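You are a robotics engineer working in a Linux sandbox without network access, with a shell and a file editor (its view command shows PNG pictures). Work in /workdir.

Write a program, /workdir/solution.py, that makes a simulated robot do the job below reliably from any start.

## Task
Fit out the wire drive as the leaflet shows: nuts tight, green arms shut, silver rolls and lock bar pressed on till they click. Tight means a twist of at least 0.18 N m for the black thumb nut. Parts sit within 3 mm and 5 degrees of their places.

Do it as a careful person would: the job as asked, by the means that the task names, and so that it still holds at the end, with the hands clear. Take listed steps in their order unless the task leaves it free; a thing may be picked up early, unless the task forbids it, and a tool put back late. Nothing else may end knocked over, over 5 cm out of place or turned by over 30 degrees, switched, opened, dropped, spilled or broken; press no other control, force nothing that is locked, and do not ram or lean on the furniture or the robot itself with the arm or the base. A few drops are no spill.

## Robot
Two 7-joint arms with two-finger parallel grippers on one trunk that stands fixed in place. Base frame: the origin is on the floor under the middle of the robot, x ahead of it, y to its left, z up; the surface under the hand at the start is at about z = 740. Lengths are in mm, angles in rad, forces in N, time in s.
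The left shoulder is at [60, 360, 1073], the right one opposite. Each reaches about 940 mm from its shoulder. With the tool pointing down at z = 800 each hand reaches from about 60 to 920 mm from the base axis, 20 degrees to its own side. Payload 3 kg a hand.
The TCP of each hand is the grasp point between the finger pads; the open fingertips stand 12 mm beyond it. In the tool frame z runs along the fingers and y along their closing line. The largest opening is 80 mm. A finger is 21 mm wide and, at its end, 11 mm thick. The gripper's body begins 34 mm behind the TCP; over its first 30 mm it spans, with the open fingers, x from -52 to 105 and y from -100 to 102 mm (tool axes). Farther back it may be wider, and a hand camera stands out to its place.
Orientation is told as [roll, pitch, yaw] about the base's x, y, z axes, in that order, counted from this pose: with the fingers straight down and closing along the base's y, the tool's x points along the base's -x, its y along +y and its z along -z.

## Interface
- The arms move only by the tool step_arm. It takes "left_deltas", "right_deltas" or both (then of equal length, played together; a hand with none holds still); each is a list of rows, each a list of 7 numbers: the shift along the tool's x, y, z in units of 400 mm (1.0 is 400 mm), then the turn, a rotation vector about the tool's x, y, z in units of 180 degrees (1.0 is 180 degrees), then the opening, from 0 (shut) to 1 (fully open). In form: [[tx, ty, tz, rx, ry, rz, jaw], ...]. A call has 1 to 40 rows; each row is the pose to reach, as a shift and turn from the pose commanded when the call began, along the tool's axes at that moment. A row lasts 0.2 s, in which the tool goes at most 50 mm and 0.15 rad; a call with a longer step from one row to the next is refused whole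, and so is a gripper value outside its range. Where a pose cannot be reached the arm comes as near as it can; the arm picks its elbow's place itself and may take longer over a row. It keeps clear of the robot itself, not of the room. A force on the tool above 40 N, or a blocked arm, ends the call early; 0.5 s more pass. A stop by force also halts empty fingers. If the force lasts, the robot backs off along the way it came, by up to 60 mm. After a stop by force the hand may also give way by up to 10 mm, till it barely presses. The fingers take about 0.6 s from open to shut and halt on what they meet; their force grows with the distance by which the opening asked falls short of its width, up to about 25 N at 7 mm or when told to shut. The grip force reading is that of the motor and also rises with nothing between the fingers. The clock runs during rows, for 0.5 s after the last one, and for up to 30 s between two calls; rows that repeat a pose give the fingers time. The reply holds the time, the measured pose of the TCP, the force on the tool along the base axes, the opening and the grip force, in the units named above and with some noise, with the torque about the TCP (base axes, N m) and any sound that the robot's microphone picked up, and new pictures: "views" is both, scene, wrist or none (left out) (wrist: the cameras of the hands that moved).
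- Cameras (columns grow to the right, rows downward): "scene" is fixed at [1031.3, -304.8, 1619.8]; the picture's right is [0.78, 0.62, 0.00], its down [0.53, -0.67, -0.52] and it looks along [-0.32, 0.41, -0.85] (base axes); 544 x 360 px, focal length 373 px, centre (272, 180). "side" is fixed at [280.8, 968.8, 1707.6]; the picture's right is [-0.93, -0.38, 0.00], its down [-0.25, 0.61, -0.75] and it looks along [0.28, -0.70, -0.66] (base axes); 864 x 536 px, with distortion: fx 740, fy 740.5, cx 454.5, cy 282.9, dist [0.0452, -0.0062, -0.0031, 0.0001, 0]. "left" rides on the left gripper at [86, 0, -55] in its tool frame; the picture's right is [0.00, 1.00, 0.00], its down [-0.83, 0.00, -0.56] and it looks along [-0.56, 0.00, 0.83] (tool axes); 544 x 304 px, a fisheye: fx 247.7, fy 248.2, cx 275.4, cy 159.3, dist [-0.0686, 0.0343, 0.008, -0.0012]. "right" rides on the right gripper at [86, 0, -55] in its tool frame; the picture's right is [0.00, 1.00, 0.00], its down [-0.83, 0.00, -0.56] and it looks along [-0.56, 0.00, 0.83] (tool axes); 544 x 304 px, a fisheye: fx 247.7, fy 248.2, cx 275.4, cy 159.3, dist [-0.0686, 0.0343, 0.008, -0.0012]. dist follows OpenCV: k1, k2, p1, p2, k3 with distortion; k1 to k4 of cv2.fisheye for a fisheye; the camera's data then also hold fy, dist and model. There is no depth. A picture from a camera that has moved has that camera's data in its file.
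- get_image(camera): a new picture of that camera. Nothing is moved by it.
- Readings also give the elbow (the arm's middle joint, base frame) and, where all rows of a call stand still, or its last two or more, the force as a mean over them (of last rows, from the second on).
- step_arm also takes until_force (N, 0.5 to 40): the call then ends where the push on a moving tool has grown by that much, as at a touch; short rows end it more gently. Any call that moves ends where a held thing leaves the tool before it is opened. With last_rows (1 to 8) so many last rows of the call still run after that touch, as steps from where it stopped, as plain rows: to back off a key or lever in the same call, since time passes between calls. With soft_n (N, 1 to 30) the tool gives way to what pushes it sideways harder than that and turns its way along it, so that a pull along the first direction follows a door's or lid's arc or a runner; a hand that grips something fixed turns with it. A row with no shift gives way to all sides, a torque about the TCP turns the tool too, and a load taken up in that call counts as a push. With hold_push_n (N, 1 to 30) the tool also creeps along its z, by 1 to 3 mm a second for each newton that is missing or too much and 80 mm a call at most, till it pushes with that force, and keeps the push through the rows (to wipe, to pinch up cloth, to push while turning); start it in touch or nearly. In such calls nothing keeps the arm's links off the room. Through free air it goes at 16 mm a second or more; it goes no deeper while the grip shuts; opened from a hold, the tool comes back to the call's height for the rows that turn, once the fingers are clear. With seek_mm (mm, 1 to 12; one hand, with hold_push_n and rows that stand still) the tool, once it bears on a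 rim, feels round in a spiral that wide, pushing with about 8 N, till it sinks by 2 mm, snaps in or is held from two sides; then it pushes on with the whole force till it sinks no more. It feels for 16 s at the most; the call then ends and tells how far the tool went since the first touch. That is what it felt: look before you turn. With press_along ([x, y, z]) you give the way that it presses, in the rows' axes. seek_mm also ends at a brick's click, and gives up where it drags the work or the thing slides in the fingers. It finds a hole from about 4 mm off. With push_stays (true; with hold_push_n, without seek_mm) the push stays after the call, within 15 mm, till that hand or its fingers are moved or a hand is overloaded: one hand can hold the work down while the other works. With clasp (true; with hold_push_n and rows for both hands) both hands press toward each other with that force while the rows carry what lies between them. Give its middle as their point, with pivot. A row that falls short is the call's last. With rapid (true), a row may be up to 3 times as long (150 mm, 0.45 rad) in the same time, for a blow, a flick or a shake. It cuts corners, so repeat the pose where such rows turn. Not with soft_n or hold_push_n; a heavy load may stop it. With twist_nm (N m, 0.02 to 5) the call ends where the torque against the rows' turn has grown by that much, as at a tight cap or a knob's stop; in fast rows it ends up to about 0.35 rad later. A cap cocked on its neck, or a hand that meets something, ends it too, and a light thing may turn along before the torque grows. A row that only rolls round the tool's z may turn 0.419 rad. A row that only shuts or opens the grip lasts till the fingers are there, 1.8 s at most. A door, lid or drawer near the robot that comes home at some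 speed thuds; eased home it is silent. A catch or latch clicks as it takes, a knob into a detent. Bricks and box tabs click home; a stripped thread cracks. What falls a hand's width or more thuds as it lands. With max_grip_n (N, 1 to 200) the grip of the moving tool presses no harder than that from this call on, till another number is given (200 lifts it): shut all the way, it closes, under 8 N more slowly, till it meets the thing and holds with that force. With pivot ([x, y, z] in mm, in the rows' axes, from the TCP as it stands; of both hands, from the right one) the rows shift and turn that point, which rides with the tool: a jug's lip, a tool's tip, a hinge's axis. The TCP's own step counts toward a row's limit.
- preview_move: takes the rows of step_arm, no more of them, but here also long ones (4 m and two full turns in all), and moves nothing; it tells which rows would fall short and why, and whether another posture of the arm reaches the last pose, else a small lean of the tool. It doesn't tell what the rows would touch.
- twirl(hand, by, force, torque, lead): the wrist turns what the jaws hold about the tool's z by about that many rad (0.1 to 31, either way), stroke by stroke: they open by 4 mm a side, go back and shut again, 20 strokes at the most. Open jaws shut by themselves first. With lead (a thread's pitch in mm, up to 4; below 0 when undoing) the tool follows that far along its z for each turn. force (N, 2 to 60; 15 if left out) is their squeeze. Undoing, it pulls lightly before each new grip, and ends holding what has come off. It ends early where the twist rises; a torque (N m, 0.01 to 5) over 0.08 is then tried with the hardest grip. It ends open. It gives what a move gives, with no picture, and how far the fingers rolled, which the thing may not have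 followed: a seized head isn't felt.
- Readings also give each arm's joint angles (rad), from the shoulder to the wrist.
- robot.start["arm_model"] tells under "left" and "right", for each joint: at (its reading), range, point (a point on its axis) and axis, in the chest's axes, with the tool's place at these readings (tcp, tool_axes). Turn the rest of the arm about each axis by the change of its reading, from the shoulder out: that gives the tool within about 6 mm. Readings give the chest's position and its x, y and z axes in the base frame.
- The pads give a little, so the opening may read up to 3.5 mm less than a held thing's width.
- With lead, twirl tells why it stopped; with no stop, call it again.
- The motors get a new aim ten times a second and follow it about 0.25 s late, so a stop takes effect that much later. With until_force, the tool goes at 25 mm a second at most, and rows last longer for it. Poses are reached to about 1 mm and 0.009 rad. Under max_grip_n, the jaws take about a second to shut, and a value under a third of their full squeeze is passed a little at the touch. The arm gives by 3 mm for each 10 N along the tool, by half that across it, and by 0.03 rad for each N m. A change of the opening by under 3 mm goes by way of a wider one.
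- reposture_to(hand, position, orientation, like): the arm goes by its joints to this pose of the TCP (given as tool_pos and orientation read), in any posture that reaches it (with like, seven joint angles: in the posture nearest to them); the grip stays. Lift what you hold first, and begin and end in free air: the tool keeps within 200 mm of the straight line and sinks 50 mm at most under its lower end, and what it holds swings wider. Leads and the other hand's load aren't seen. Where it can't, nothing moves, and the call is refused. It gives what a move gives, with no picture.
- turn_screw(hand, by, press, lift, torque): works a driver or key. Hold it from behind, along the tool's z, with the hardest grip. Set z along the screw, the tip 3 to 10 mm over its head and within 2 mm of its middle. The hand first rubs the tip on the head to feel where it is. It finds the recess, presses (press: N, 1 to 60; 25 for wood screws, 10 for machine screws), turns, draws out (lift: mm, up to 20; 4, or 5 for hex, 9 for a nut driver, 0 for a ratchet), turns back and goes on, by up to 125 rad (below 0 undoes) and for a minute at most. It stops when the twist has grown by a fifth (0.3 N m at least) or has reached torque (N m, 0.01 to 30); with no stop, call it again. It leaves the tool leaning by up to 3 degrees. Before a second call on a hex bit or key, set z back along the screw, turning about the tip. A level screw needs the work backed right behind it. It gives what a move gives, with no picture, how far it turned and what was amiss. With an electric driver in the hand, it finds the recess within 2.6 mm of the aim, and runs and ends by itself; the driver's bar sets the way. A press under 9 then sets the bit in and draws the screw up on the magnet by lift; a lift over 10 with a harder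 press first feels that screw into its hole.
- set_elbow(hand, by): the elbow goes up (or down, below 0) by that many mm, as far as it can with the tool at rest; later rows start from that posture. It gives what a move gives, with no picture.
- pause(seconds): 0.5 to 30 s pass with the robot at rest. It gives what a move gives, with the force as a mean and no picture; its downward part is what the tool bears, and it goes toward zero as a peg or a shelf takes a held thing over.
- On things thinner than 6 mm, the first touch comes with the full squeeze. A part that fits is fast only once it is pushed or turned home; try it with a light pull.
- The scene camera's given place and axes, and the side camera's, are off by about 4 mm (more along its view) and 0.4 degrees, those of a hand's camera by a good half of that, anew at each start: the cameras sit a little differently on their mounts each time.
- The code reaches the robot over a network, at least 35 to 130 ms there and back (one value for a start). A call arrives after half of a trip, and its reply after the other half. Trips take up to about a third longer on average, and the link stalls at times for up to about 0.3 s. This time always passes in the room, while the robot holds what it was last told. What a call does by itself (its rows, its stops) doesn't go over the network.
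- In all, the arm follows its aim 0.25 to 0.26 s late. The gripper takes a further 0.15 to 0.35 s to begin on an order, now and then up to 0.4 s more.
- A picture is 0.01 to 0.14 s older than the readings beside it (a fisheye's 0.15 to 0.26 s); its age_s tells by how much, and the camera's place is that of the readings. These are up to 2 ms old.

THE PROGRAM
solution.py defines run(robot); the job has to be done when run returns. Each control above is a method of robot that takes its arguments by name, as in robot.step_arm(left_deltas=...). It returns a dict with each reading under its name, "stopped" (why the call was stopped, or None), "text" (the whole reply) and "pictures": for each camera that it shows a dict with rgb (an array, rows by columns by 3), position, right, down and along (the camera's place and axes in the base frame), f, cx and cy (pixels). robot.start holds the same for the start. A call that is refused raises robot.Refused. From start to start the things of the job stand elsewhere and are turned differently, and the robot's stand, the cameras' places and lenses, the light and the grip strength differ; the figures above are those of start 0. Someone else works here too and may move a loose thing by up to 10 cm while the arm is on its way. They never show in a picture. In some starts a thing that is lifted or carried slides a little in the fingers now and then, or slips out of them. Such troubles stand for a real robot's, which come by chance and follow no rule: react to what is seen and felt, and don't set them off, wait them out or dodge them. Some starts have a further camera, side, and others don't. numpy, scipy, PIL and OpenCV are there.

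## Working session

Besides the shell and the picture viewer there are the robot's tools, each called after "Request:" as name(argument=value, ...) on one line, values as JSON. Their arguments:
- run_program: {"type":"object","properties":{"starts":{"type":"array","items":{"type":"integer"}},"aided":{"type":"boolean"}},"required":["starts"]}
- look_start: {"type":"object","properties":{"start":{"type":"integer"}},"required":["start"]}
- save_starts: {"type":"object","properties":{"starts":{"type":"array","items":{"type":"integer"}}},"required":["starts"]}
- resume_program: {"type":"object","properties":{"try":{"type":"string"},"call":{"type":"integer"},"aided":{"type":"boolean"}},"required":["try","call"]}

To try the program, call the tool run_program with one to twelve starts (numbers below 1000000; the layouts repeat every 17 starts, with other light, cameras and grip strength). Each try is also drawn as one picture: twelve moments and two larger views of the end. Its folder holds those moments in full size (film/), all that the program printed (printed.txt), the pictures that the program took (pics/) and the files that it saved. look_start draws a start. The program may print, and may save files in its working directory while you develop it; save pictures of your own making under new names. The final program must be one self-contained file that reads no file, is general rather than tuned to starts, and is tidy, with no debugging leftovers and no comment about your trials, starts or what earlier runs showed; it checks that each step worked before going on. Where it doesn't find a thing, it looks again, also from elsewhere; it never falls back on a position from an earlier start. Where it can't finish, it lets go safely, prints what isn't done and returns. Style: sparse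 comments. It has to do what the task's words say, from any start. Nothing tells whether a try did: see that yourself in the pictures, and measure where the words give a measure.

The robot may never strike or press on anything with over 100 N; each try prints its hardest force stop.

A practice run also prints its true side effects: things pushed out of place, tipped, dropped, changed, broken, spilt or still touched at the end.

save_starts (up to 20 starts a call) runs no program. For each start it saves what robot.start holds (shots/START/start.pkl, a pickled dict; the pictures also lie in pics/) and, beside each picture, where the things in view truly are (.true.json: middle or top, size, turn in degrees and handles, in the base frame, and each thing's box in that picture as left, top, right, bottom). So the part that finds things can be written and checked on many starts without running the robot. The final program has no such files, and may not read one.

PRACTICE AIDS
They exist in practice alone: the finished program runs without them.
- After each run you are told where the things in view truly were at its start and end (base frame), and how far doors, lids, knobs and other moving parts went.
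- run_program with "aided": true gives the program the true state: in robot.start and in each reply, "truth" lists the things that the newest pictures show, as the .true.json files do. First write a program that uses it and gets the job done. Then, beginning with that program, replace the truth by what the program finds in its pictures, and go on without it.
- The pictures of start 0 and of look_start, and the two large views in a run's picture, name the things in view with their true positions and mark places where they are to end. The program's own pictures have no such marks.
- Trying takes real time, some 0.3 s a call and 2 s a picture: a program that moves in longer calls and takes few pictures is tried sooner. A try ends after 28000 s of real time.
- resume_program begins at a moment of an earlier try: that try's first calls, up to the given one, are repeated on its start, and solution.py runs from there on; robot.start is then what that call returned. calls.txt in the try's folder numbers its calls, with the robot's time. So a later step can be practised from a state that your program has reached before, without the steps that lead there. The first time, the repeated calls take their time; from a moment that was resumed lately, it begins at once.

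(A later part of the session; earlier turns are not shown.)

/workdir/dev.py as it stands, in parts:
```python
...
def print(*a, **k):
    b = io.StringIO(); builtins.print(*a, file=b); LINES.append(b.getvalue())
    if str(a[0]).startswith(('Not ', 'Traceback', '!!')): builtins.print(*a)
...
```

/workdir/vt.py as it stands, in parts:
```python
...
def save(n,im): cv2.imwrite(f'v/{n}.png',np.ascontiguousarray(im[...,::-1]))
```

View /workdir/v/a.png

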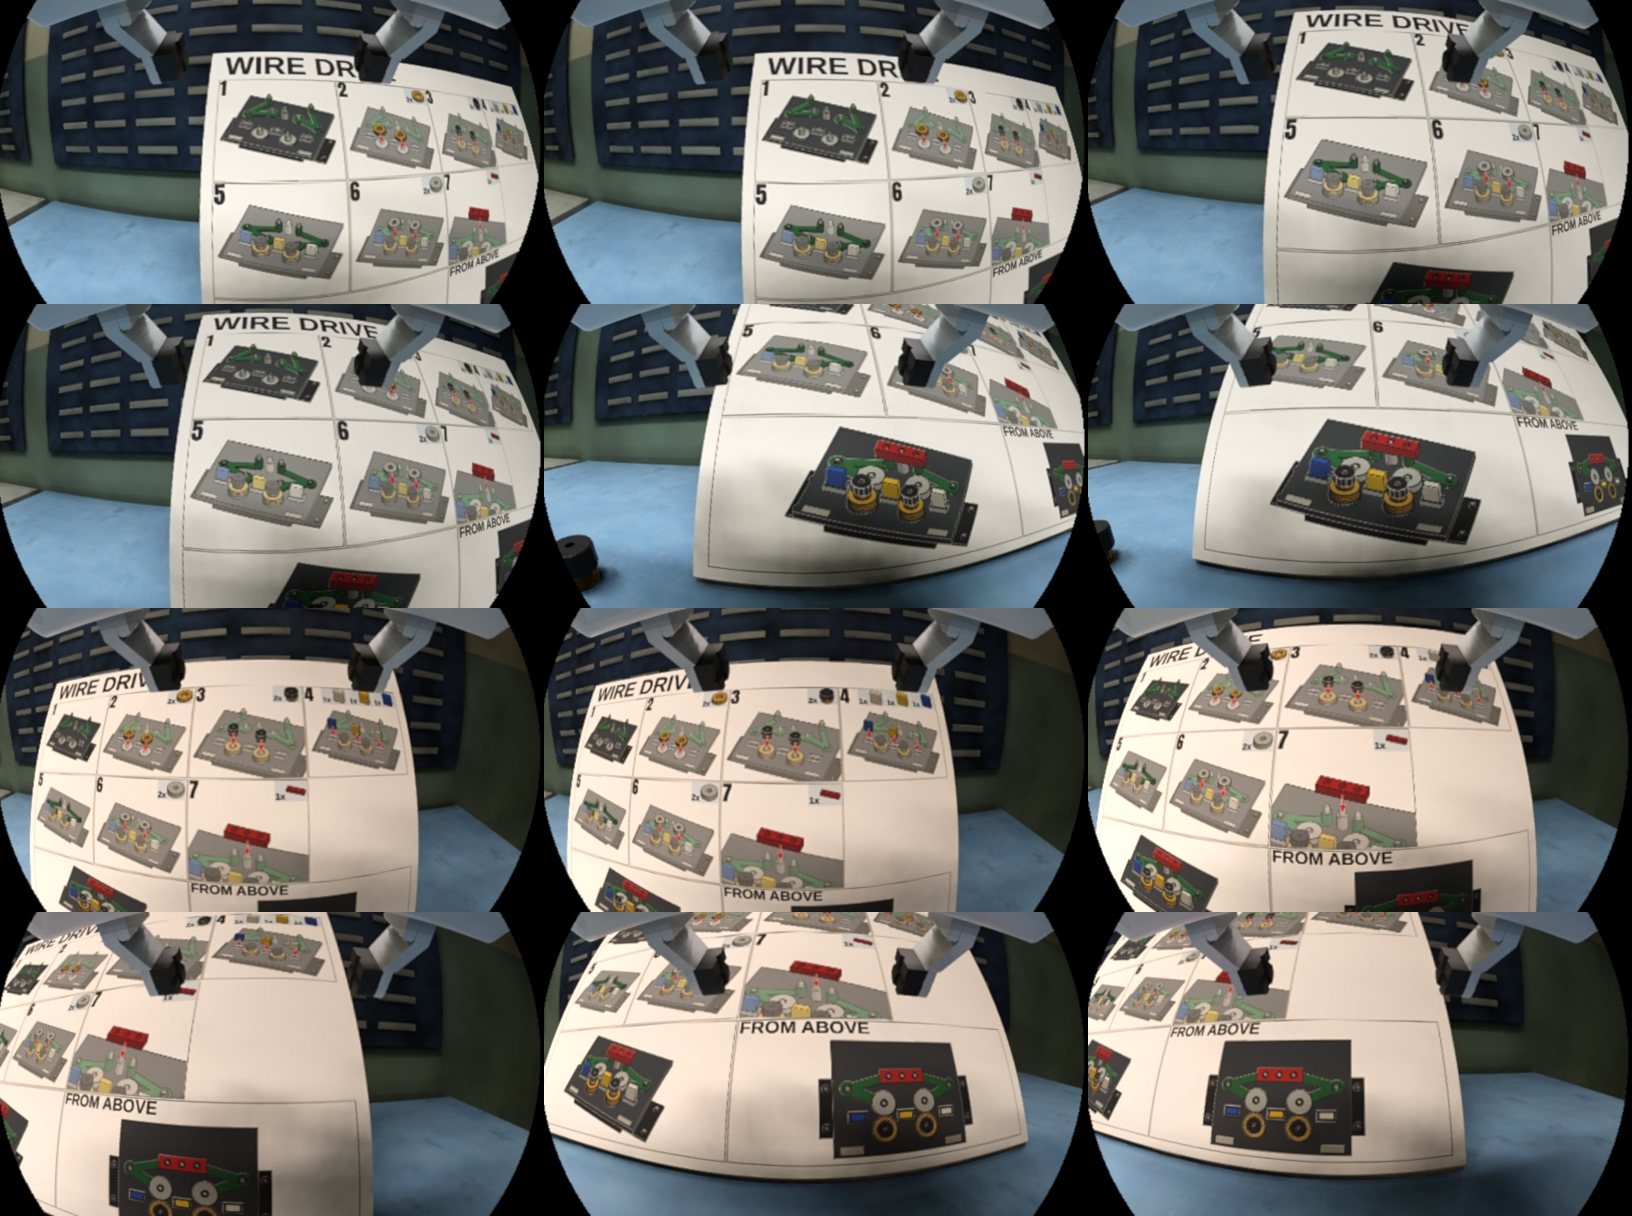

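Request:
run_program(starts=[306,307,308,309,310,311,312,313,314,315,316,317])

```text
start 306: the program ran to its end; ended at 884 s after 198 calls; force stops 0; side effects: none; picture: runs/040_start306/film.png
truly, at the start (base frame, mm): gold drive roll middle [670.0, 233.0, 746.0], turned -106.0 degrees; gold drive roll middle [651.0, 325.0, 746.0], turned -126.0 degrees; blue wire guide middle [817.0, 384.0, 757.0], turned -59.0 degrees; yellow wire guide middle [809.0, 328.0, 757.0], turned -64.0 degrees; white wire guide middle [745.0, 261.0, 757.0], turned -56.0 degrees; black thumb nut middle [633.0, 138.0, 752.0], turned -82.0 degrees; silver pressure roll middle [604.0, -101.0, 746.0], turned -110.0 degrees; black thumb nut middle [898.0, 238.0, 752.0], turned -95.0 degrees; silver pressure roll middle [640.0, -203.0, 746.0], turned -99.0 degrees; red lock bar middle [821.0, -116.0, 748.0], turned -112.0 degrees; right pressure arm middle [789.0, -12.0, 787.0], turned to 45.0 degrees (shut 0.0, open 45.0); left pressure arm middle [789.0, 112.0, 787.0], turned to 45.0 degrees (shut 0.0, open 45.0)
truly, at the end (base frame, mm): gold drive roll middle [694.0, 87.0, 792.0], turned -146.0 degrees; gold drive roll middle [695.0, 14.0, 792.0], turned -165.0 degrees; blue wire guide middle [715.0, 128.0, 797.0], turned -90.0 degrees; yellow wire guide middle [715.0, 50.0, 797.0], turned -90.0 degrees; white wire guide middle [715.0, -28.0, 797.0], turned -90.0 degrees; black thumb nut middle [695.0, 86.0, 810.0], turned -152.0 degrees; silver pressure roll middle [736.0, 86.0, 792.0], turned -100.0 degrees; black thumb nut middle [695.0, 14.0, 810.0], turned 108.0 degrees; silver pressure roll middle [735.0, 14.0, 792.0], turned -39.0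 degrees; red lock bar middle [779.0, 50.0, 812.0], turned -90.0 degrees
truly, parts that move: right pressure arm turns from 0 (shut) to 45 (open) degrees: 45 at the start, -0 to 45 on the way, -0 at the end; left pressure arm turns from 0 (shut) to 45 (open) degrees: 45 at the start, -0 to 45 on the way, 0.7 at the end
The left thumb nut is tight: 0.45 N m
The right thumb nut is tight: 0.45 N m
The wire drive is fitted out

start 307: the program ran to its end; ended at 1027 s after 242 calls; force stops 0; side effects: none; picture: runs/040_start307/film.png
truly, at the start (base frame, mm): gold drive roll middle [704.0, 237.0, 746.0], turned -71.0 degrees; gold drive roll middle [761.0, 390.0, 746.0], turned -109.0 degrees; blue wire guide middle [821.0, 396.0, 757.0], turned -90.0 degrees; yellow wire guide middle [769.0, 263.0, 757.0], turned -75.0 degrees; white wire guide middle [825.0, 296.0, 757.0], turned -88.0 degrees; black thumb nut middle [841.0, 194.0, 752.0], turned -119.0 degrees; silver pressure roll middle [606.0, -136.0, 746.0], turned -96.0 degrees; black thumb nut middle [770.0, 326.0, 752.0], turned -105.0 degrees; silver pressure roll middle [726.0, -290.0, 746.0], turned -95.0 degrees; red lock bar middle [820.0, -126.0, 748.0], turned -56.0 degrees; right pressure arm middle [789.0, -12.0, 787.0], turned to 45.0 degrees (shut 0.0, open 45.0); left pressure arm middle [789.0, 112.0, 787.0], turned to 45.0 degrees (shut 0.0, open 45.0)
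truly, at the end (base frame, mm): gold drive roll middle [695.0, 14.0, 792.0], turned -100.0 degrees; gold drive roll middle [694.0, 85.0, 792.0], turned -149.0 degrees; blue wire guide middle [715.0, 128.0, 797.0], turned -90.0 degrees; yellow wire guide middle [715.0, 50.0, 797.0], turned -90.0 degrees; white wire guide middle [715.0, -28.0, 797.0], turned -90.0 degrees; black thumb nut middle [694.0, 14.0, 810.0], turned -165.0 degrees; silver pressure roll middle [735.0, 86.0, 792.0], turned -36.0 degrees; black thumb nut middle [694.0, 86.0, 810.0], turned -171.0 degrees; silver pressure roll middle [736.0, 14.0, 792.0], turned -45.0 degrees; red lock bar middle [779.0, 50.0, 812.0], turned -90.0 degrees
truly, parts that move: right pressure arm turns from 0 (shut) to 45 (open) degrees: 45 at the start, -0 to 45 on the way, 0.3 at the end; left pressure arm turns from 0 (shut) to 45 (open) degrees: 45 at the start, -0 to 45 on the way, -0 at the end
The left thumb nut is tight: 0.34 N m
The right thumb nut is tight: 0.38 N m
The wire drive is fitted out

start 308: the program ran to its end; ended at 968 s after 222 calls; force stops 0; side effects: none; picture: runs/040_start308/film.png
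truly, at the start (base frame, mm): gold drive roll middle [628.0, 269.0, 746.0], turned -79.0 degrees; gold drive roll middle [600.0, 343.0, 746.0], turned -99.0 degrees; blue wire guide middle [839.0, 357.0, 757.0], turned -126.0 degrees; yellow wire guide middle [911.0, 292.0, 757.0], turned -117.0 degrees; white wire guide middle [824.0, 265.0, 757.0], turned -106.0 degrees; black thumb nut middle [743.0, 222.0, 752.0], turned -107.0 degrees; silver pressure roll middle [616.0, -114.0, 746.0], turned -81.0 degrees; black thumb nut middle [760.0, 322.0, 752.0], turned -61.0 degrees; silver pressure roll middle [599.0, -247.0, 746.0], turned -126.0 degrees; red lock bar middle [681.0, -217.0, 748.0], turned -100.0 degrees; right pressure arm middle [789.0, -12.0, 787.0], turned to 45.0 degrees (shut 0.0, open 45.0); left pressure arm middle [789.0, 112.0, 787.0], turned to 45.0 degrees (shut 0.0, open 45.0)
truly, at the end (base frame, mm): gold drive roll middle [695.0, 86.0, 792.0], turned -120.0 degrees; gold drive roll middle [694.0, 14.0, 792.0], turned -139.0 degrees; blue wire guide middle [715.0, 128.0, 797.0], turned -90.0 degrees; yellow wire guide middle [715.0, 50.0, 797.0], turned -90.0 degrees; white wire guide middle [715.0, -28.0, 797.0], turned -90.0 degrees; black thumb nut middle [694.0, 86.0, 810.0], turned -175.0 degrees; silver pressure roll middle [736.0, 86.0, 792.0], turned -1.0 degrees; black thumb nut middle [694.0, 14.0, 810.0], turned -128.0 degrees; silver pressure roll middle [736.0, 14.0, 792.0], turned -76.0 degrees; red lock bar middle [779.0, 50.0, 812.0], turned -90.0 degrees
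truly, parts that move: right pressure arm turns from 0 (shut) to 45 (open) degrees: 45 at the start, -0 to 45 on the way, 0.6 at the end; left pressure arm turns from 0 (shut) to 45 (open) degrees: 45 at the start, -0 to 45 on the way, 0.7 at the end
The left thumb nut is tight: 0.31 N m
The right thumb nut is tight: 0.38 N m
The wire drive is fitted out

start 309: the program ran to its end; ended at 808 s after 171 calls; force stops 0; side effects: none; picture: runs/040_start309/film.png
truly, at the start (base frame, mm): gold drive roll middle [598.0, 196.0, 746.0], turned -97.0 degrees; gold drive roll middle [696.0, 278.0, 746.0], turned -84.0 degrees; blue wire guide middle [743.0, 387.0, 757.0], turned -75.0 degrees; yellow wire guide middle [732.0, 337.0, 757.0], turned -76.0 degrees; white wire guide middle [798.0, 214.0, 757.0], turned -79.0 degrees; black thumb nut middle [774.0, 269.0, 752.0], turned -116.0 degrees; silver pressure roll middle [617.0, -60.0, 746.0], turned -85.0 degrees; black thumb nut middle [790.0, 369.0, 752.0], turned -78.0 degrees; silver pressure roll middle [666.0, -125.0, 746.0], turned -84.0 degrees; red lock bar middle [725.0, -235.0, 748.0], turned -108.0 degrees; right pressure arm middle [789.0, -12.0, 787.0], turned to 45.0 degrees (shut 0.0, open 45.0); left pressure arm middle [789.0, 112.0, 787.0], turned to 45.0 degrees (shut 0.0, open 45.0)
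truly, at the end (base frame, mm): gold drive roll middle [695.0, 14.0, 792.0], turned -137.0 degrees; gold drive roll middle [694.0, 86.0, 792.0], turned -113.0 degrees; blue wire guide middle [715.0, 128.0, 797.0], turned -90.0 degrees; yellow wire guide middle [715.0, 50.0, 797.0], turned -90.0 degrees; white wire guide middle [715.0, -28.0, 797.0], turned -90.0 degrees; black thumb nut middle [694.0, 86.0, 810.0], turned -178.0 degrees; silver pressure roll middle [736.0, 14.0, 792.0], turned -85.0 degrees; black thumb nut middle [695.0, 14.0, 810.0], turned -144.0 degrees; silver pressure roll middle [736.0, 86.0, 792.0], turned -14.0 degrees; red lock bar middle [779.0, 50.0, 812.0], turned -90.0 degrees
truly, parts that move: right pressure arm turns from 0 (shut) to 45 (open) degrees: 45 at the start, -0 to 45 on the way, 0.2 at the end; left pressure arm turns from 0 (shut) to 45 (open) degrees: 45 at the start, -0 to 45 on the way, 0.3 at the end
The left thumb nut is tight: 0.45 N m
The right thumb nut is tight: 0.40 N m
The wire drive is fitted out

start 310: the program ran to its end; ended at 802 s after 175 calls; force stops 0; side effects: none; picture: runs/040_start310/film.png
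truly, at the start (base frame, mm): gold drive roll middle [616.0, 126.0, 746.0], turned -84.0 degrees; gold drive roll middle [649.0, 345.0, 746.0], turned -68.0 degrees; blue wire guide middle [738.0, 427.0, 757.0], turned -66.0 degrees; yellow wire guide middle [785.0, 269.0, 757.0], turned -66.0 degrees; white wire guide middle [845.0, 225.0, 757.0], turned -101.0 degrees; black thumb nut middle [671.0, 236.0, 752.0], turned -74.0 degrees; silver pressure roll middle [615.0, -148.0, 746.0], turned -81.0 degrees; black thumb nut middle [729.0, 332.0, 752.0], turned -117.0 degrees; silver pressure roll middle [698.0, -265.0, 746.0], turned -103.0 degrees; red lock bar middle [797.0, -130.0, 748.0], turned -123.0 degrees; right pressure arm middle [789.0, -12.0, 787.0], turned to 45.0 degrees (shut 0.0, open 45.0); left pressure arm middle [789.0, 112.0, 787.0], turned to 45.0 degrees (shut 0.0, open 45.0)
truly, at the end (base frame, mm): gold drive roll middle [694.0, 14.0, 792.0], turned -165.0 degrees; gold drive roll middle [694.0, 86.0, 792.0], turned -109.0 degrees; blue wire guide middle [715.0, 128.0, 797.0], turned -90.0 degrees; yellow wire guide middle [715.0, 50.0, 797.0], turned -90.0 degrees; white wire guide middle [715.0, -28.0, 797.0], turned -90.0 degrees; black thumb nut middle [694.0, 14.0, 810.0], turned -135.0 degrees; silver pressure roll middle [736.0, 86.0, 792.0], turned -30.0 degrees; black thumb nut middle [694.0, 86.0, 810.0], turned -179.0 degrees; silver pressure roll middle [736.0, 14.0, 792.0], turned -19.0 degrees; red lock bar middle [779.0, 50.0, 812.0], turned -90.0 degrees
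truly, parts that move: right pressure arm turns from 0 (shut) to 45 (open) degrees: 45 at the start, -0 to 45 on the way, 0.3 at the end; left pressure arm turns from 0 (shut) to 45 (open) degrees: 45 at the start, -0 to 45 on the way, 0.4 at the end
The left thumb nut is tight: 0.45 N m
The right thumb nut is tight: 0.45 N m
The wire drive is fitted out

start 311: the program ran to its end; ended at 919 s after 211 calls; force stops 0; side effects: none; picture: runs/040_start311/film.png
truly, at the start (base frame, mm): gold drive roll middle [685.0, 271.0, 746.0], turned -79.0 degrees; gold drive roll middle [643.0, 338.0, 746.0], turned -64.0 degrees; blue wire guide middle [800.0, 310.0, 757.0], turned -121.0 degrees; yellow wire guide middle [837.0, 324.0, 757.0], turned -86.0 degrees; white wire guide middle [848.0, 261.0, 757.0], turned -114.0 degrees; black thumb nut middle [782.0, 223.0, 752.0], turned -80.0 degrees; silver pressure roll middle [722.0, -154.0, 746.0], turned -73.0 degrees; black thumb nut middle [864.0, 200.0, 752.0], turned -92.0 degrees; silver pressure roll middle [622.0, -231.0, 746.0], turned -77.0 degrees; red lock bar middle [834.0, -212.0, 748.0], turned -77.0 degrees; right pressure arm middle [789.0, -12.0, 787.0], turned to 45.0 degrees (shut 0.0, open 45.0)
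truly, at the end (base frame, mm): gold drive roll middle [695.0, 86.0, 792.0], turned -119.0 degrees; gold drive roll middle [695.0, 14.0, 792.0], turned -104.0 degrees; blue wire guide middle [715.0, 128.0, 797.0], turned -90.0 degrees; yellow wire guide middle [715.0, 50.0, 797.0], turned -90.0 degrees; white wire guide middle [715.0, -28.0, 797.0], turned -90.0 degrees; black thumb nut middle [694.0, 86.0, 810.0], turned -144.0 degrees; silver pressure roll middle [736.0, 86.0, 792.0], turned -12.0 degrees; black thumb nut middle [694.0, 14.0, 810.0], turned 111.0 degrees; silver pressure roll middle [736.0, 14.0, 792.0], turned -27.0 degrees; red lock bar middle [779.0, 50.0, 812.0], turned -90.0 degrees
truly, parts that move: right pressure arm turns from 0 (shut) to 45 (open) degrees: 45 at the start, -0 to 45 on the way, 0.5 at the end; left pressure arm turns from 0 (shut) to 45 (open) degrees: 45 at the start, -0 to 45 on the way, 0.3 at the end
The left thumb nut is tight: 0.43 N m
The right thumb nut is tight: 0.45 N m
The wire drive is fitted out

start 312: the program ran to its end; ended at 1245 s after 279 calls; force stops 0; side effects: none; picture: runs/040_start312/film.png
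truly, at the start (base frame, mm): gold drive roll middle [619.0, 236.0, 746.0], turned -54.0 degrees; gold drive roll middle [713.0, 237.0, 746.0], turned -92.0 degrees; blue wire guide middle [861.0, 351.0, 757.0], turned -120.0 degrees; yellow wire guide middle [776.0, 220.0, 757.0], turned -117.0 degrees; white wire guide middle [839.0, 267.0, 757.0], turned -115.0 degrees; black thumb nut middle [777.0, 271.0, 752.0], turned -115.0 degrees; silver pressure roll middle [623.0, -98.0, 746.0], turned -61.0 degrees; black thumb nut middle [656.0, 316.0, 752.0], turned -117.0 degrees; silver pressure roll middle [604.0, -204.0, 746.0], turned -126.0 degrees; red lock bar middle [755.0, -162.0, 748.0], turned -103.0 degrees; right pressure arm middle [789.0, -12.0, 787.0], turned to 45.0 degrees (shut 0.0, open 45.0)
truly, at the end (base frame, mm): gold drive roll middle [695.0, 14.0, 792.0], turned -91.0 degrees; gold drive roll middle [695.0, 86.0, 792.0], turned -122.0 degrees; blue wire guide middle [715.0, 128.0, 797.0], turned -90.0 degrees; yellow wire guide middle [715.0, 50.0, 797.0], turned -90.0 degrees; white wire guide middle [715.0, -28.0, 797.0], turned -90.0 degrees; black thumb nut middle [694.0, 86.0, 810.0], turned -176.0 degrees; silver pressure roll middle [735.0, 14.0, 792.0], turned 28.0 degrees; black thumb nut middle [694.0, 14.0, 810.0], turned -168.0 degrees; silver pressure roll middle [736.0, 86.0, 792.0], turned -76.0 degrees; red lock bar middle [779.0, 50.0, 812.0], turned -90.0 degrees
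truly, parts that move: right pressure arm turns from 0 (shut) to 45 (open) degrees: 45 at the start, -0 to 45 on the way, -0 at the end; left pressure arm turns from 0 (shut) to 45 (open) degrees: 45 at the start, -0 to 45 on the way, 0 at the end
The left thumb nut is tight: 0.45 N m
The right thumb nut is tight: 0.45 N m
The white guide slipped out of the fingers
The wire drive is fitted out

start 313: the program ran to its end; ended at 819 s after 191 calls; force stops 0; side effects: none; picture: runs/040_start313/film.png
truly, at the start (base frame, mm): gold drive roll middle [678.0, 222.0, 746.0], turned -71.0 degrees; gold drive roll middle [589.0, 282.0, 746.0], turned -71.0 degrees; blue wire guide middle [719.0, 400.0, 757.0], turned -76.0 degrees; yellow wire guide middle [822.0, 298.0, 757.0], turned -117.0 degrees; white wire guide middle [747.0, 248.0, 757.0], turned -83.0 degrees; black thumb nut middle [799.0, 230.0, 752.0], turned -90.0 degrees; silver pressure roll middle [597.0, -152.0, 746.0], turned -60.0 degrees; black thumb nut middle [792.0, 364.0, 752.0], turned -122.0 degrees; silver pressure roll middle [687.0, -237.0, 746.0], turned -85.0 degrees; red lock bar middle [907.0, -193.0, 748.0], turned -118.0 degrees; right pressure arm middle [789.0, -12.0, 787.0], turned to 45.0 degrees (shut 0.0, open 45.0); left pressure arm middle [789.0, 112.0, 787.0], turned to 45.0 degrees (shut 0.0, open 45.0)
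truly, at the end (base frame, mm): gold drive roll middle [695.0, 86.0, 792.0], turned -101.0 degrees; gold drive roll middle [695.0, 14.0, 792.0], turned -120.0 degrees; blue wire guide middle [715.0, 128.0, 797.0], turned -90.0 degrees; yellow wire guide middle [715.0, 50.0, 797.0], turned -90.0 degrees; white wire guide middle [715.0, -28.0, 797.0], turned -90.0 degrees; black thumb nut middle [694.0, 86.0, 810.0], turned -151.0 degrees; silver pressure roll middle [736.0, 86.0, 792.0], turned -10.0 degrees; black thumb nut middle [694.0, 14.0, 810.0], turned 172.0 degrees; silver pressure roll middle [736.0, 14.0, 792.0], turned -35.0 degrees; red lock bar middle [779.0, 50.0, 812.0], turned -90.0 degrees
truly, parts that move: right pressure arm turns from 0 (shut) to 45 (open) degrees: 45 at the start, -0 to 45 on the way, 0.6 at the end; left pressure arm turns from 0 (shut) to 45 (open) degrees: 45 at the start, -0 to 45 on the way, 0.2 at the end
The left thumb nut is tight: 0.45 N m
The right thumb nut is tight: 0.42 N m
The wire drive is fitted out

start 314: the program ran to its end; ended at 843 s after 186 calls; force stops 0; side effects: none; picture: runs/040_start314/film.png
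truly, at the start (base frame, mm): gold drive roll middle [659.0, 261.0, 746.0], turned -65.0 degrees; gold drive roll middle [680.0, 333.0, 746.0], turned -96.0 degrees; blue wire guide middle [853.0, 382.0, 757.0], turned -101.0 degrees; yellow wire guide middle [790.0, 369.0, 757.0], turned -123.0 degrees; white wire guide middle [830.0, 233.0, 757.0], turned -93.0 degrees; black thumb nut middle [764.0, 222.0, 752.0], turned -102.0 degrees; silver pressure roll middle [589.0, -116.0, 746.0], turned -100.0 degrees; black thumb nut middle [744.0, 294.0, 752.0], turned -78.0 degrees; silver pressure roll middle [671.0, -192.0, 746.0], turned -129.0 degrees; red lock bar middle [814.0, -181.0, 748.0], turned -90.0 degrees; right pressure arm middle [789.0, -12.0, 787.0], turned to 45.0 degrees (shut 0.0, open 45.0); left pressure arm middle [789.0, 112.0, 787.0], turned to 45.0 degrees (shut 0.0, open 45.0)
truly, at the end (base frame, mm): gold drive roll middle [695.0, 86.0, 792.0], turned -104.0 degrees; gold drive roll middle [695.0, 14.0, 792.0], turned -136.0 degrees; blue wire guide middle [715.0, 128.0, 797.0], turned -90.0 degrees; yellow wire guide middle [715.0, 50.0, 797.0], turned -90.0 degrees; white wire guide middle [715.0, -28.0, 797.0], turned -90.0 degrees; black thumb nut middle [695.0, 14.0, 810.0], turned -164.0 degrees; silver pressure roll middle [736.0, 86.0, 792.0], turned -79.0 degrees; black thumb nut middle [695.0, 86.0, 810.0], turned -146.0 degrees; silver pressure roll middle [735.0, 14.0, 792.0], turned -69.0 degrees; red lock bar middle [779.0, 50.0, 812.0], turned -90.0 degrees
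truly, parts that move: right pressure arm turns from 0 (shut) to 45 (open) degrees: 45 at the start, -0 to 45 on the way, -0 at the end; left pressure arm turns from 0 (shut) to 45 (open) degrees: 45 at the start, -0 to 45 on the way, 0.7 at the end
The left thumb nut is tight: 0.45 N m
The right thumb nut is tight: 0.45 N m
The wire drive is fitted out

start 315: the program ran to its end; ended at 847 s after 193 calls; force stops 0; side effects: none; picture: runs/040_start315/film.png
truly, at the start (base frame, mm): gold drive roll middle [617.0, 179.0, 746.0], turned -91.0 degrees; gold drive roll middle [703.0, 376.0, 746.0], turned -78.0 degrees; blue wire guide middle [794.0, 360.0, 757.0], turned -90.0 degrees; yellow wire guide middle [784.0, 241.0, 757.0], turned -100.0 degrees; white wire guide middle [861.0, 286.0, 757.0], turned -85.0 degrees; black thumb nut middle [817.0, 185.0, 752.0], turned -72.0 degrees; silver pressure roll middle [688.0, -129.0, 746.0], turned -80.0 degrees; black thumb nut middle [674.0, 295.0, 752.0], turned -115.0 degrees; silver pressure roll middle [633.0, -246.0, 746.0], turned -111.0 degrees; red lock bar middle [883.0, -206.0, 748.0], turned -56.0 degrees; right pressure arm middle [789.0, -12.0, 787.0], turned to 45.0 degrees (shut 0.0, open 45.0); left pressure arm middle [789.0, 112.0, 787.0], turned to 45.0 degrees (shut 0.0, open 45.0)
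truly, at the end (base frame, mm): gold drive roll middle [694.0, 86.0, 792.0], turned -131.0 degrees; gold drive roll middle [695.0, 14.0, 792.0], turned -121.0 degrees; blue wire guide middle [715.0, 128.0, 797.0], turned -90.0 degrees; yellow wire guide middle [715.0, 50.0, 797.0], turned -90.0 degrees; white wire guide middle [715.0, -28.0, 797.0], turned -90.0 degrees; black thumb nut middle [694.0, 14.0, 810.0], turned -99.0 degrees; silver pressure roll middle [736.0, 86.0, 792.0], turned -139.0 degrees; black thumb nut middle [694.0, 86.0, 810.0], turned -177.0 degrees; silver pressure roll middle [736.0, 14.0, 792.0], turned -60.0 degrees; red lock bar middle [779.0, 50.0, 812.0], turned -90.0 degrees
truly, parts that move: right pressure arm turns from 0 (shut) to 45 (open) degrees: 45 at the start, -0 to 45 on the way, 0.3 at the end; left pressure arm turns from 0 (shut) to 45 (open) degrees: 45 at the start, -0 to 45 on the way, 0.3 at the end
The left thumb nut is tight: 0.45 N m
The right thumb nut is tight: 0.45 N m
The wire drive is fitted out

start 316: the program ran to its end; ended at 870 s after 207 calls; force stops 0; side effects: none; picture: runs/040_start316/film.png
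truly, at the start (base frame, mm): gold drive roll middle [703.0, 258.0, 746.0], turned -112.0 degrees; gold drive roll middle [670.0, 341.0, 746.0], turned -106.0 degrees; blue wire guide middle [813.0, 400.0, 757.0], turned -121.0 degrees; yellow wire guide middle [734.0, 332.0, 757.0], turned -98.0 degrees; white wire guide middle [849.0, 279.0, 757.0], turned -96.0 degrees; black thumb nut middle [803.0, 263.0, 752.0], turned -92.0 degrees; silver pressure roll middle [622.0, -128.0, 746.0], turned -60.0 degrees; black thumb nut middle [803.0, 347.0, 752.0], turned -69.0 degrees; silver pressure roll middle [661.0, -279.0, 746.0], turned -111.0 degrees; red lock bar middle [898.0, -193.0, 748.0], turned -80.0 degrees; right pressure arm middle [789.0, -12.0, 787.0], turned to 45.0 degrees (shut 0.0, open 45.0); left pressure arm middle [789.0, 112.0, 787.0], turned to 45.0 degrees (shut 0.0, open 45.0)
truly, at the end (base frame, mm): gold drive roll middle [694.0, 86.0, 792.0], turned -152.0 degrees; gold drive roll middle [695.0, 15.0, 792.0], turned -146.0 degrees; blue wire guide middle [715.0, 128.0, 797.0], turned -90.0 degrees; yellow wire guide middle [715.0, 50.0, 797.0], turned -90.0 degrees; white wire guide middle [715.0, -28.0, 797.0], turned -90.0 degrees; black thumb nut middle [695.0, 86.0, 810.0], turned -165.0 degrees; silver pressure roll middle [736.0, 86.0, 792.0], turned 10.0 degrees; black thumb nut middle [694.0, 14.0, 810.0], turned -130.0 degrees; silver pressure roll middle [736.0, 14.0, 792.0], turned -62.0 degrees; red lock bar middle [779.0, 50.0, 812.0], turned -90.0 degrees
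truly, parts that move: right pressure arm turns from 0 (shut) to 45 (open) degrees: 45 at the start, -0 to 45 on the way, 0.6 at the end; left pressure arm turns from 0 (shut) to 45 (open) degrees: 45 at the start, -0 to 45 on the way, 0.3 at the end
The left thumb nut is tight: 0.45 N m
The right thumb nut is tight: 0.45 N m
The wire drive is fitted out

start 317: the program ran to its end; ended at 804 s after 179 calls; force stops 0; side effects: none; picture: runs/040_start317/film.png
truly, at the start (base frame, mm): gold drive roll middle [594.0, 221.0, 746.0], turned -53.0 degrees; gold drive roll middle [646.0, 376.0, 746.0], turned -57.0 degrees; blue wire guide middle [724.0, 355.0, 757.0], turned -56.0 degrees; yellow wire guide middle [775.0, 234.0, 757.0], turned -57.0 degrees; white wire guide middle [768.0, 301.0, 757.0], turned -88.0 degrees; black thumb nut middle [674.0, 265.0, 752.0], turned -56.0 degrees; silver pressure roll middle [652.0, -146.0, 746.0], turned -100.0 degrees; black thumb nut middle [837.0, 198.0, 752.0], turned -63.0 degrees; silver pressure roll middle [651.0, -229.0, 746.0], turned -120.0 degrees; red lock bar middle [790.0, -231.0, 748.0], turned -93.0 degrees; right pressure arm middle [789.0, -12.0, 787.0], turned to 45.0 degrees (shut 0.0, open 45.0); left pressure arm middle [789.0, 112.0, 787.0], turned to 45.0 degrees (shut 0.0, open 45.0)
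truly, at the end (base frame, mm): gold drive roll middle [695.0, 14.0, 792.0], turned -93.0 degrees; gold drive roll middle [695.0, 86.0, 792.0], turned -100.0 degrees; blue wire guide middle [715.0, 128.0, 797.0], turned -90.0 degrees; yellow wire guide middle [715.0, 50.0, 797.0], turned -90.0 degrees; white wire guide middle [715.0, -28.0, 797.0], turned -90.0 degrees; black thumb nut middle [694.0, 86.0, 810.0], turned -123.0 degrees; silver pressure roll middle [736.0, 86.0, 792.0], turned -49.0 degrees; black thumb nut middle [695.0, 14.0, 810.0], turned -84.0 degrees; silver pressure roll middle [736.0, 14.0, 792.0], turned -70.0 degrees; red lock bar middle [779.0, 50.0, 812.0], turned -90.0 degrees
truly, parts that move: right pressure arm turns from 0 (shut) to 45 (open) degrees: 45 at the start, -0 to 45 on the way, 0.4 at the end; left pressure arm turns from 0 (shut) to 45 (open) degrees: 45 at the start, -0 to 45 on the way, 0.2 at the end
The left thumb nut is tight: 0.45 N m
The right thumb nut is tight: 0.45 N m
The wire drive is fitted out
```

```bash
cd /workdir && python3 - <<'E'
import glob,numpy as np
from PIL import Image, ImageDraw
fs=sorted(glob.glob('runs/040_start312/pics/*left.png'))
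print(len(fs))
sel=fs[33:69]
ims=[]
for f in sel:
    im=Image.open(f).convert('RGB').resize((272,152)); ImageDraw.Draw(im).text((3,3),f[-12:-9],fill='yellow'); ims.append(np.array(im))
Image.fromarray(np.vstack([np.hstack(ims[k:k+6]) for k in range(0,36,6)])).save('v/a.png')
E
```

```text
130
```

View /workdir/v/a.png

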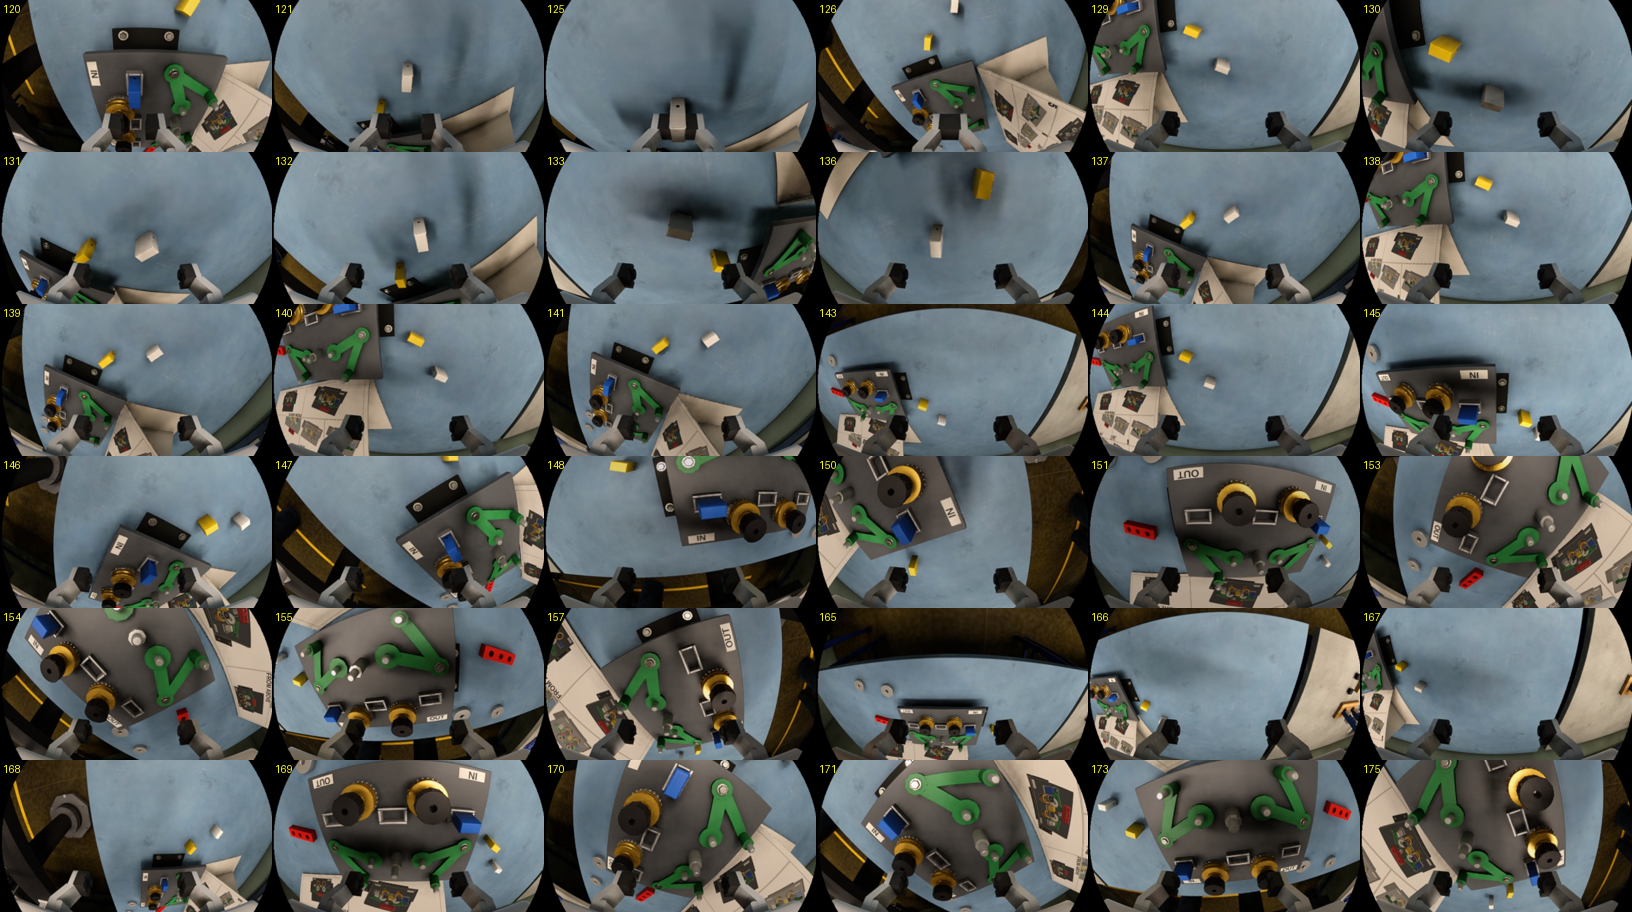

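```bash
cd /workdir && python3 - <<'E'
import glob,numpy as np
from PIL import Image, ImageDraw
fs=sorted(glob.glob('runs/040_start312/pics/*left.png'))
sel=fs[69:111]
ims=[]
for f in sel:
    im=Image.open(f).convert('RGB').resize((272,152)); ImageDraw.Draw(im).text((3,3),f[-12:-9],fill='yellow'); ims.append(np.array(im))
Image.fromarray(np.vstack([np.hstack(ims[k:k+6]) for k in range(0,42,6)])).save('v/a.png')
E
cat runs/040_start312/pics/130_left.json; cat rp.py
```

```text
{"position": [739.1, 270.5, 869.2], "right": [0.0048, 1.0, 0.0036], "down": [0.8303, -0.006, 0.5574], "along": [0.5574, 0.0004, -0.8303], "f": 247.7, "cx": 275.4, "cy": 159.3, "fy": 248.2, "dist": [-0.0686, 0.0343, 0.008, -0.0012], "model": "fisheye", "age_s": 0.226}import sys,pickle,json,glob,time
exec(''.join(open(f).read() for f in sorted(glob.glob('/workdir/src/*.py'))))
np.set_printoptions(precision=2,suppress=True,linewidth=200)
NAMES={'gold drive roll':GOLD,'black thumb nut':NUT,'blue wire guide':BLUE,'yellow wire guide':YELLOW,'white wire guide':WHITE,'silver pressure roll':SILVER,'red lock bar':BAR}
KN={k.name:k for k in KINDS}
SEATN={s.label:s for s in GOLD_SEATS+NUT_SEATS+GUIDE_SEATS+SILVER_SEATS+[BAR_SEAT]}
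def rundir(r): return r if isinstance(r,str) and '/' in r else glob.glob(f'/workdir/runs/{r}')[0] if isinstance(r,str) else glob.glob(f'/workdir/runs/*_start{r}')[-1]
def rundirs(*p): return sorted(d for q in p for d in glob.glob(f'/workdir/runs/{q}_*') if glob.glob(d+'/log*.pkl'))
def load_log(d):
    L=[e for f in sorted(glob.glob(d+'/log*.pkl')) for e in pickle.load(open(f,'rb'))]
    for e in L:
        if e['pic']['rgb'].ndim<3: e['pic']['rgb']=cv2.imdecode(e['pic']['rgb'],1)
    return L
class Run:
    def __init__(s,r):
        s.dir=rundir(r);s.log=load_log(s.dir);s.by={e['n']:e for e in s.log};s.cam={}
        for e in s.log:
            if e['hand'] not in s.cam: s.cam[e['hand']]=Camera(e['pic'],e['tool'])
            if e['tint'] is not None: s.cam[e['hand']].bench_tint=e['tint']
            s.cam[e['hand']].mount=e['mount']
    def view(s,n):
        e=s.by[n];return View(s.cam[e['hand']],e['pic']['rgb'],e['tool'],e['opening'])
    def scene(s,n):
        e=s.by[n];sc=Scene(740);sc.drive=s.log[-1]['drive'];sc.bench=sc.drive[2,3]-40;sc.arm_angles=dict(e['arms'])
        for l in [l for l in e['fitted'] if l in SEATN]: sc.fitted[SEATN[l]]=Part(SEATN[l].kind,sc.seat_pose(SEATN[l]))
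        return sc
def masks_img(view):
    m=view.colours();im=np.zeros(view.image.shape,np.uint8)
    for k,c in dict(bench=(90,130,170),red=(255,0,0),blue=(0,0,255),green=(0,200,0),dark=(110,40,110),pale=(255,255,255),gold=(255,160,0),yellow=(255,255,0)).items(): im[m[k]]=c
    return im
def overlay(view,bodies,z=3,gamma=.75,others=()):
    im=cv2.resize((255*(view.image/255)**gamma).astype(np.uint8),None,fx=z,fy=z,interpolation=cv2.INTER_CUBIC)
    for shapes,pose in bodies:
        for sh in shapes:
            if not sh.edges: continue
            P=apply(pose,sh.edge_points(apply(inverse(pose),view.eye),1.5)[:,:3])
            if not len(P): continue
            for u in (view.project(P[~hidden(P,view.eye,list(bodies)+list(others))])+.5)*z-.5: cv2.circle(im,tuple(int(a*16) for a in u),10,(255,0,255),-1,cv2.LINE_AA,4)
    return im
def crop(im,uv,h,z=1):
    u,v=(np.array(uv)*z).astype(int);h=h*z;im=cv2.copyMakeBorder(im,2*h,2*h,2*h,2*h,0);u=np.clip(u,-h,im.shape[1]-3*h);v=np.clip(v,-h,im.shape[0]-3*h)
    return im[v+h:v+3*h,u+h:u+3*h].copy()
def label(im,t): cv2.putText(im,str(t),(2,13),0,.45,(0,255,0),1);return im
def sheet(ims,cols,name='a'):
    ims=list(ims);ims+=[ims[0]*0]*(-len(ims)%cols)
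    cv2.imwrite(f'/workdir/v/{name}.png',np.ascontiguousarray(np.vstack([np.hstack(ims[i:i+cols]) for i in range(0,len(ims),cols)])[...,::-1]))
class FakeRobot:
    def __init__(s,start=0): s.start=pickle.load(open(f'/workdir/shots/{start}/start.pkl','rb'))
def truth_parts(R):
    T={}
    for e in R.log:
        for t in e['truth']:
            if t['name'] in NAMES: T[tuple(np.round(t['centre']))]=t
    return [Part(NAMES[t['name']],frame(*t['centre'],np.radians(t['yaw']))) for t in T.values()]
def job_from(R,upto=14):
    job=Job(FakeRobot());sc=job.scene=R.scene(R.log[0]['n']);fp=sc.find_parts;sc.find_parts=lambda *a:[]
    for e in R.log:
        if e['n']<upto: sc.note(R.view(e['n']))
    sc.find_parts=fp;sc.loose=truth_parts(R);return job
def map_img(job,part=None,stances=(),z=3):
    sc=job.scene;h=sc.heights()[0]-sc.bench
    im=cv2.applyColorMap(np.clip(h*2.5,0,255).astype(np.uint8),cv2.COLORMAP_VIRIDIS)[...,::-1].copy();im[sc.free&(h<1)]=(90,90,120)
    im=cv2.resize(im,None,fx=z,fy=z,interpolation=0)
    for st,op in stances:
        for P,c in ((finger_points(op),(255,0,0)),(BODY_POINTS,(255,255,255))):
            for q in ((apply(tool_frame(st),P)[:,:2]-MAP_ORIGIN)/CELL+.5)*z: cv2.circle(im,(int(q[1]),int(q[0])),1,c,-1)
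    return im[110*z:340*z,170*z:500*z][::-1,::-1].copy()
def drop_cases(*runs):
    out=[]
    for d in rundirs(*runs):
        R=Run(d);by={}
        for e in R.log:
            if e['ctx'].startswith('drop'): by.setdefault(e['ctx'],[]).append(e)
        for ctx,es in by.items():
            w=ctx.split();k=KN[' '.join(w[1:3])];c=np.array(w[3:],float)
            T=[t for e in es for t in e['truth'] if NAMES.get(t['name']) is k and length(c-t['centre'])<3]
            if T: out.append((R,k,c,T[0],[e['n'] for e in es]))
    return out
def zoom(v,c,h=34,z=3,im=None):
    im=(255*(v.image/255)**.75).astype(np.uint8) if im is None else im
    return cv2.resize(crop(im,v.project(c),h),None,fx=z,fy=z,interpolation=cv2.INTER_CUBIC)
```

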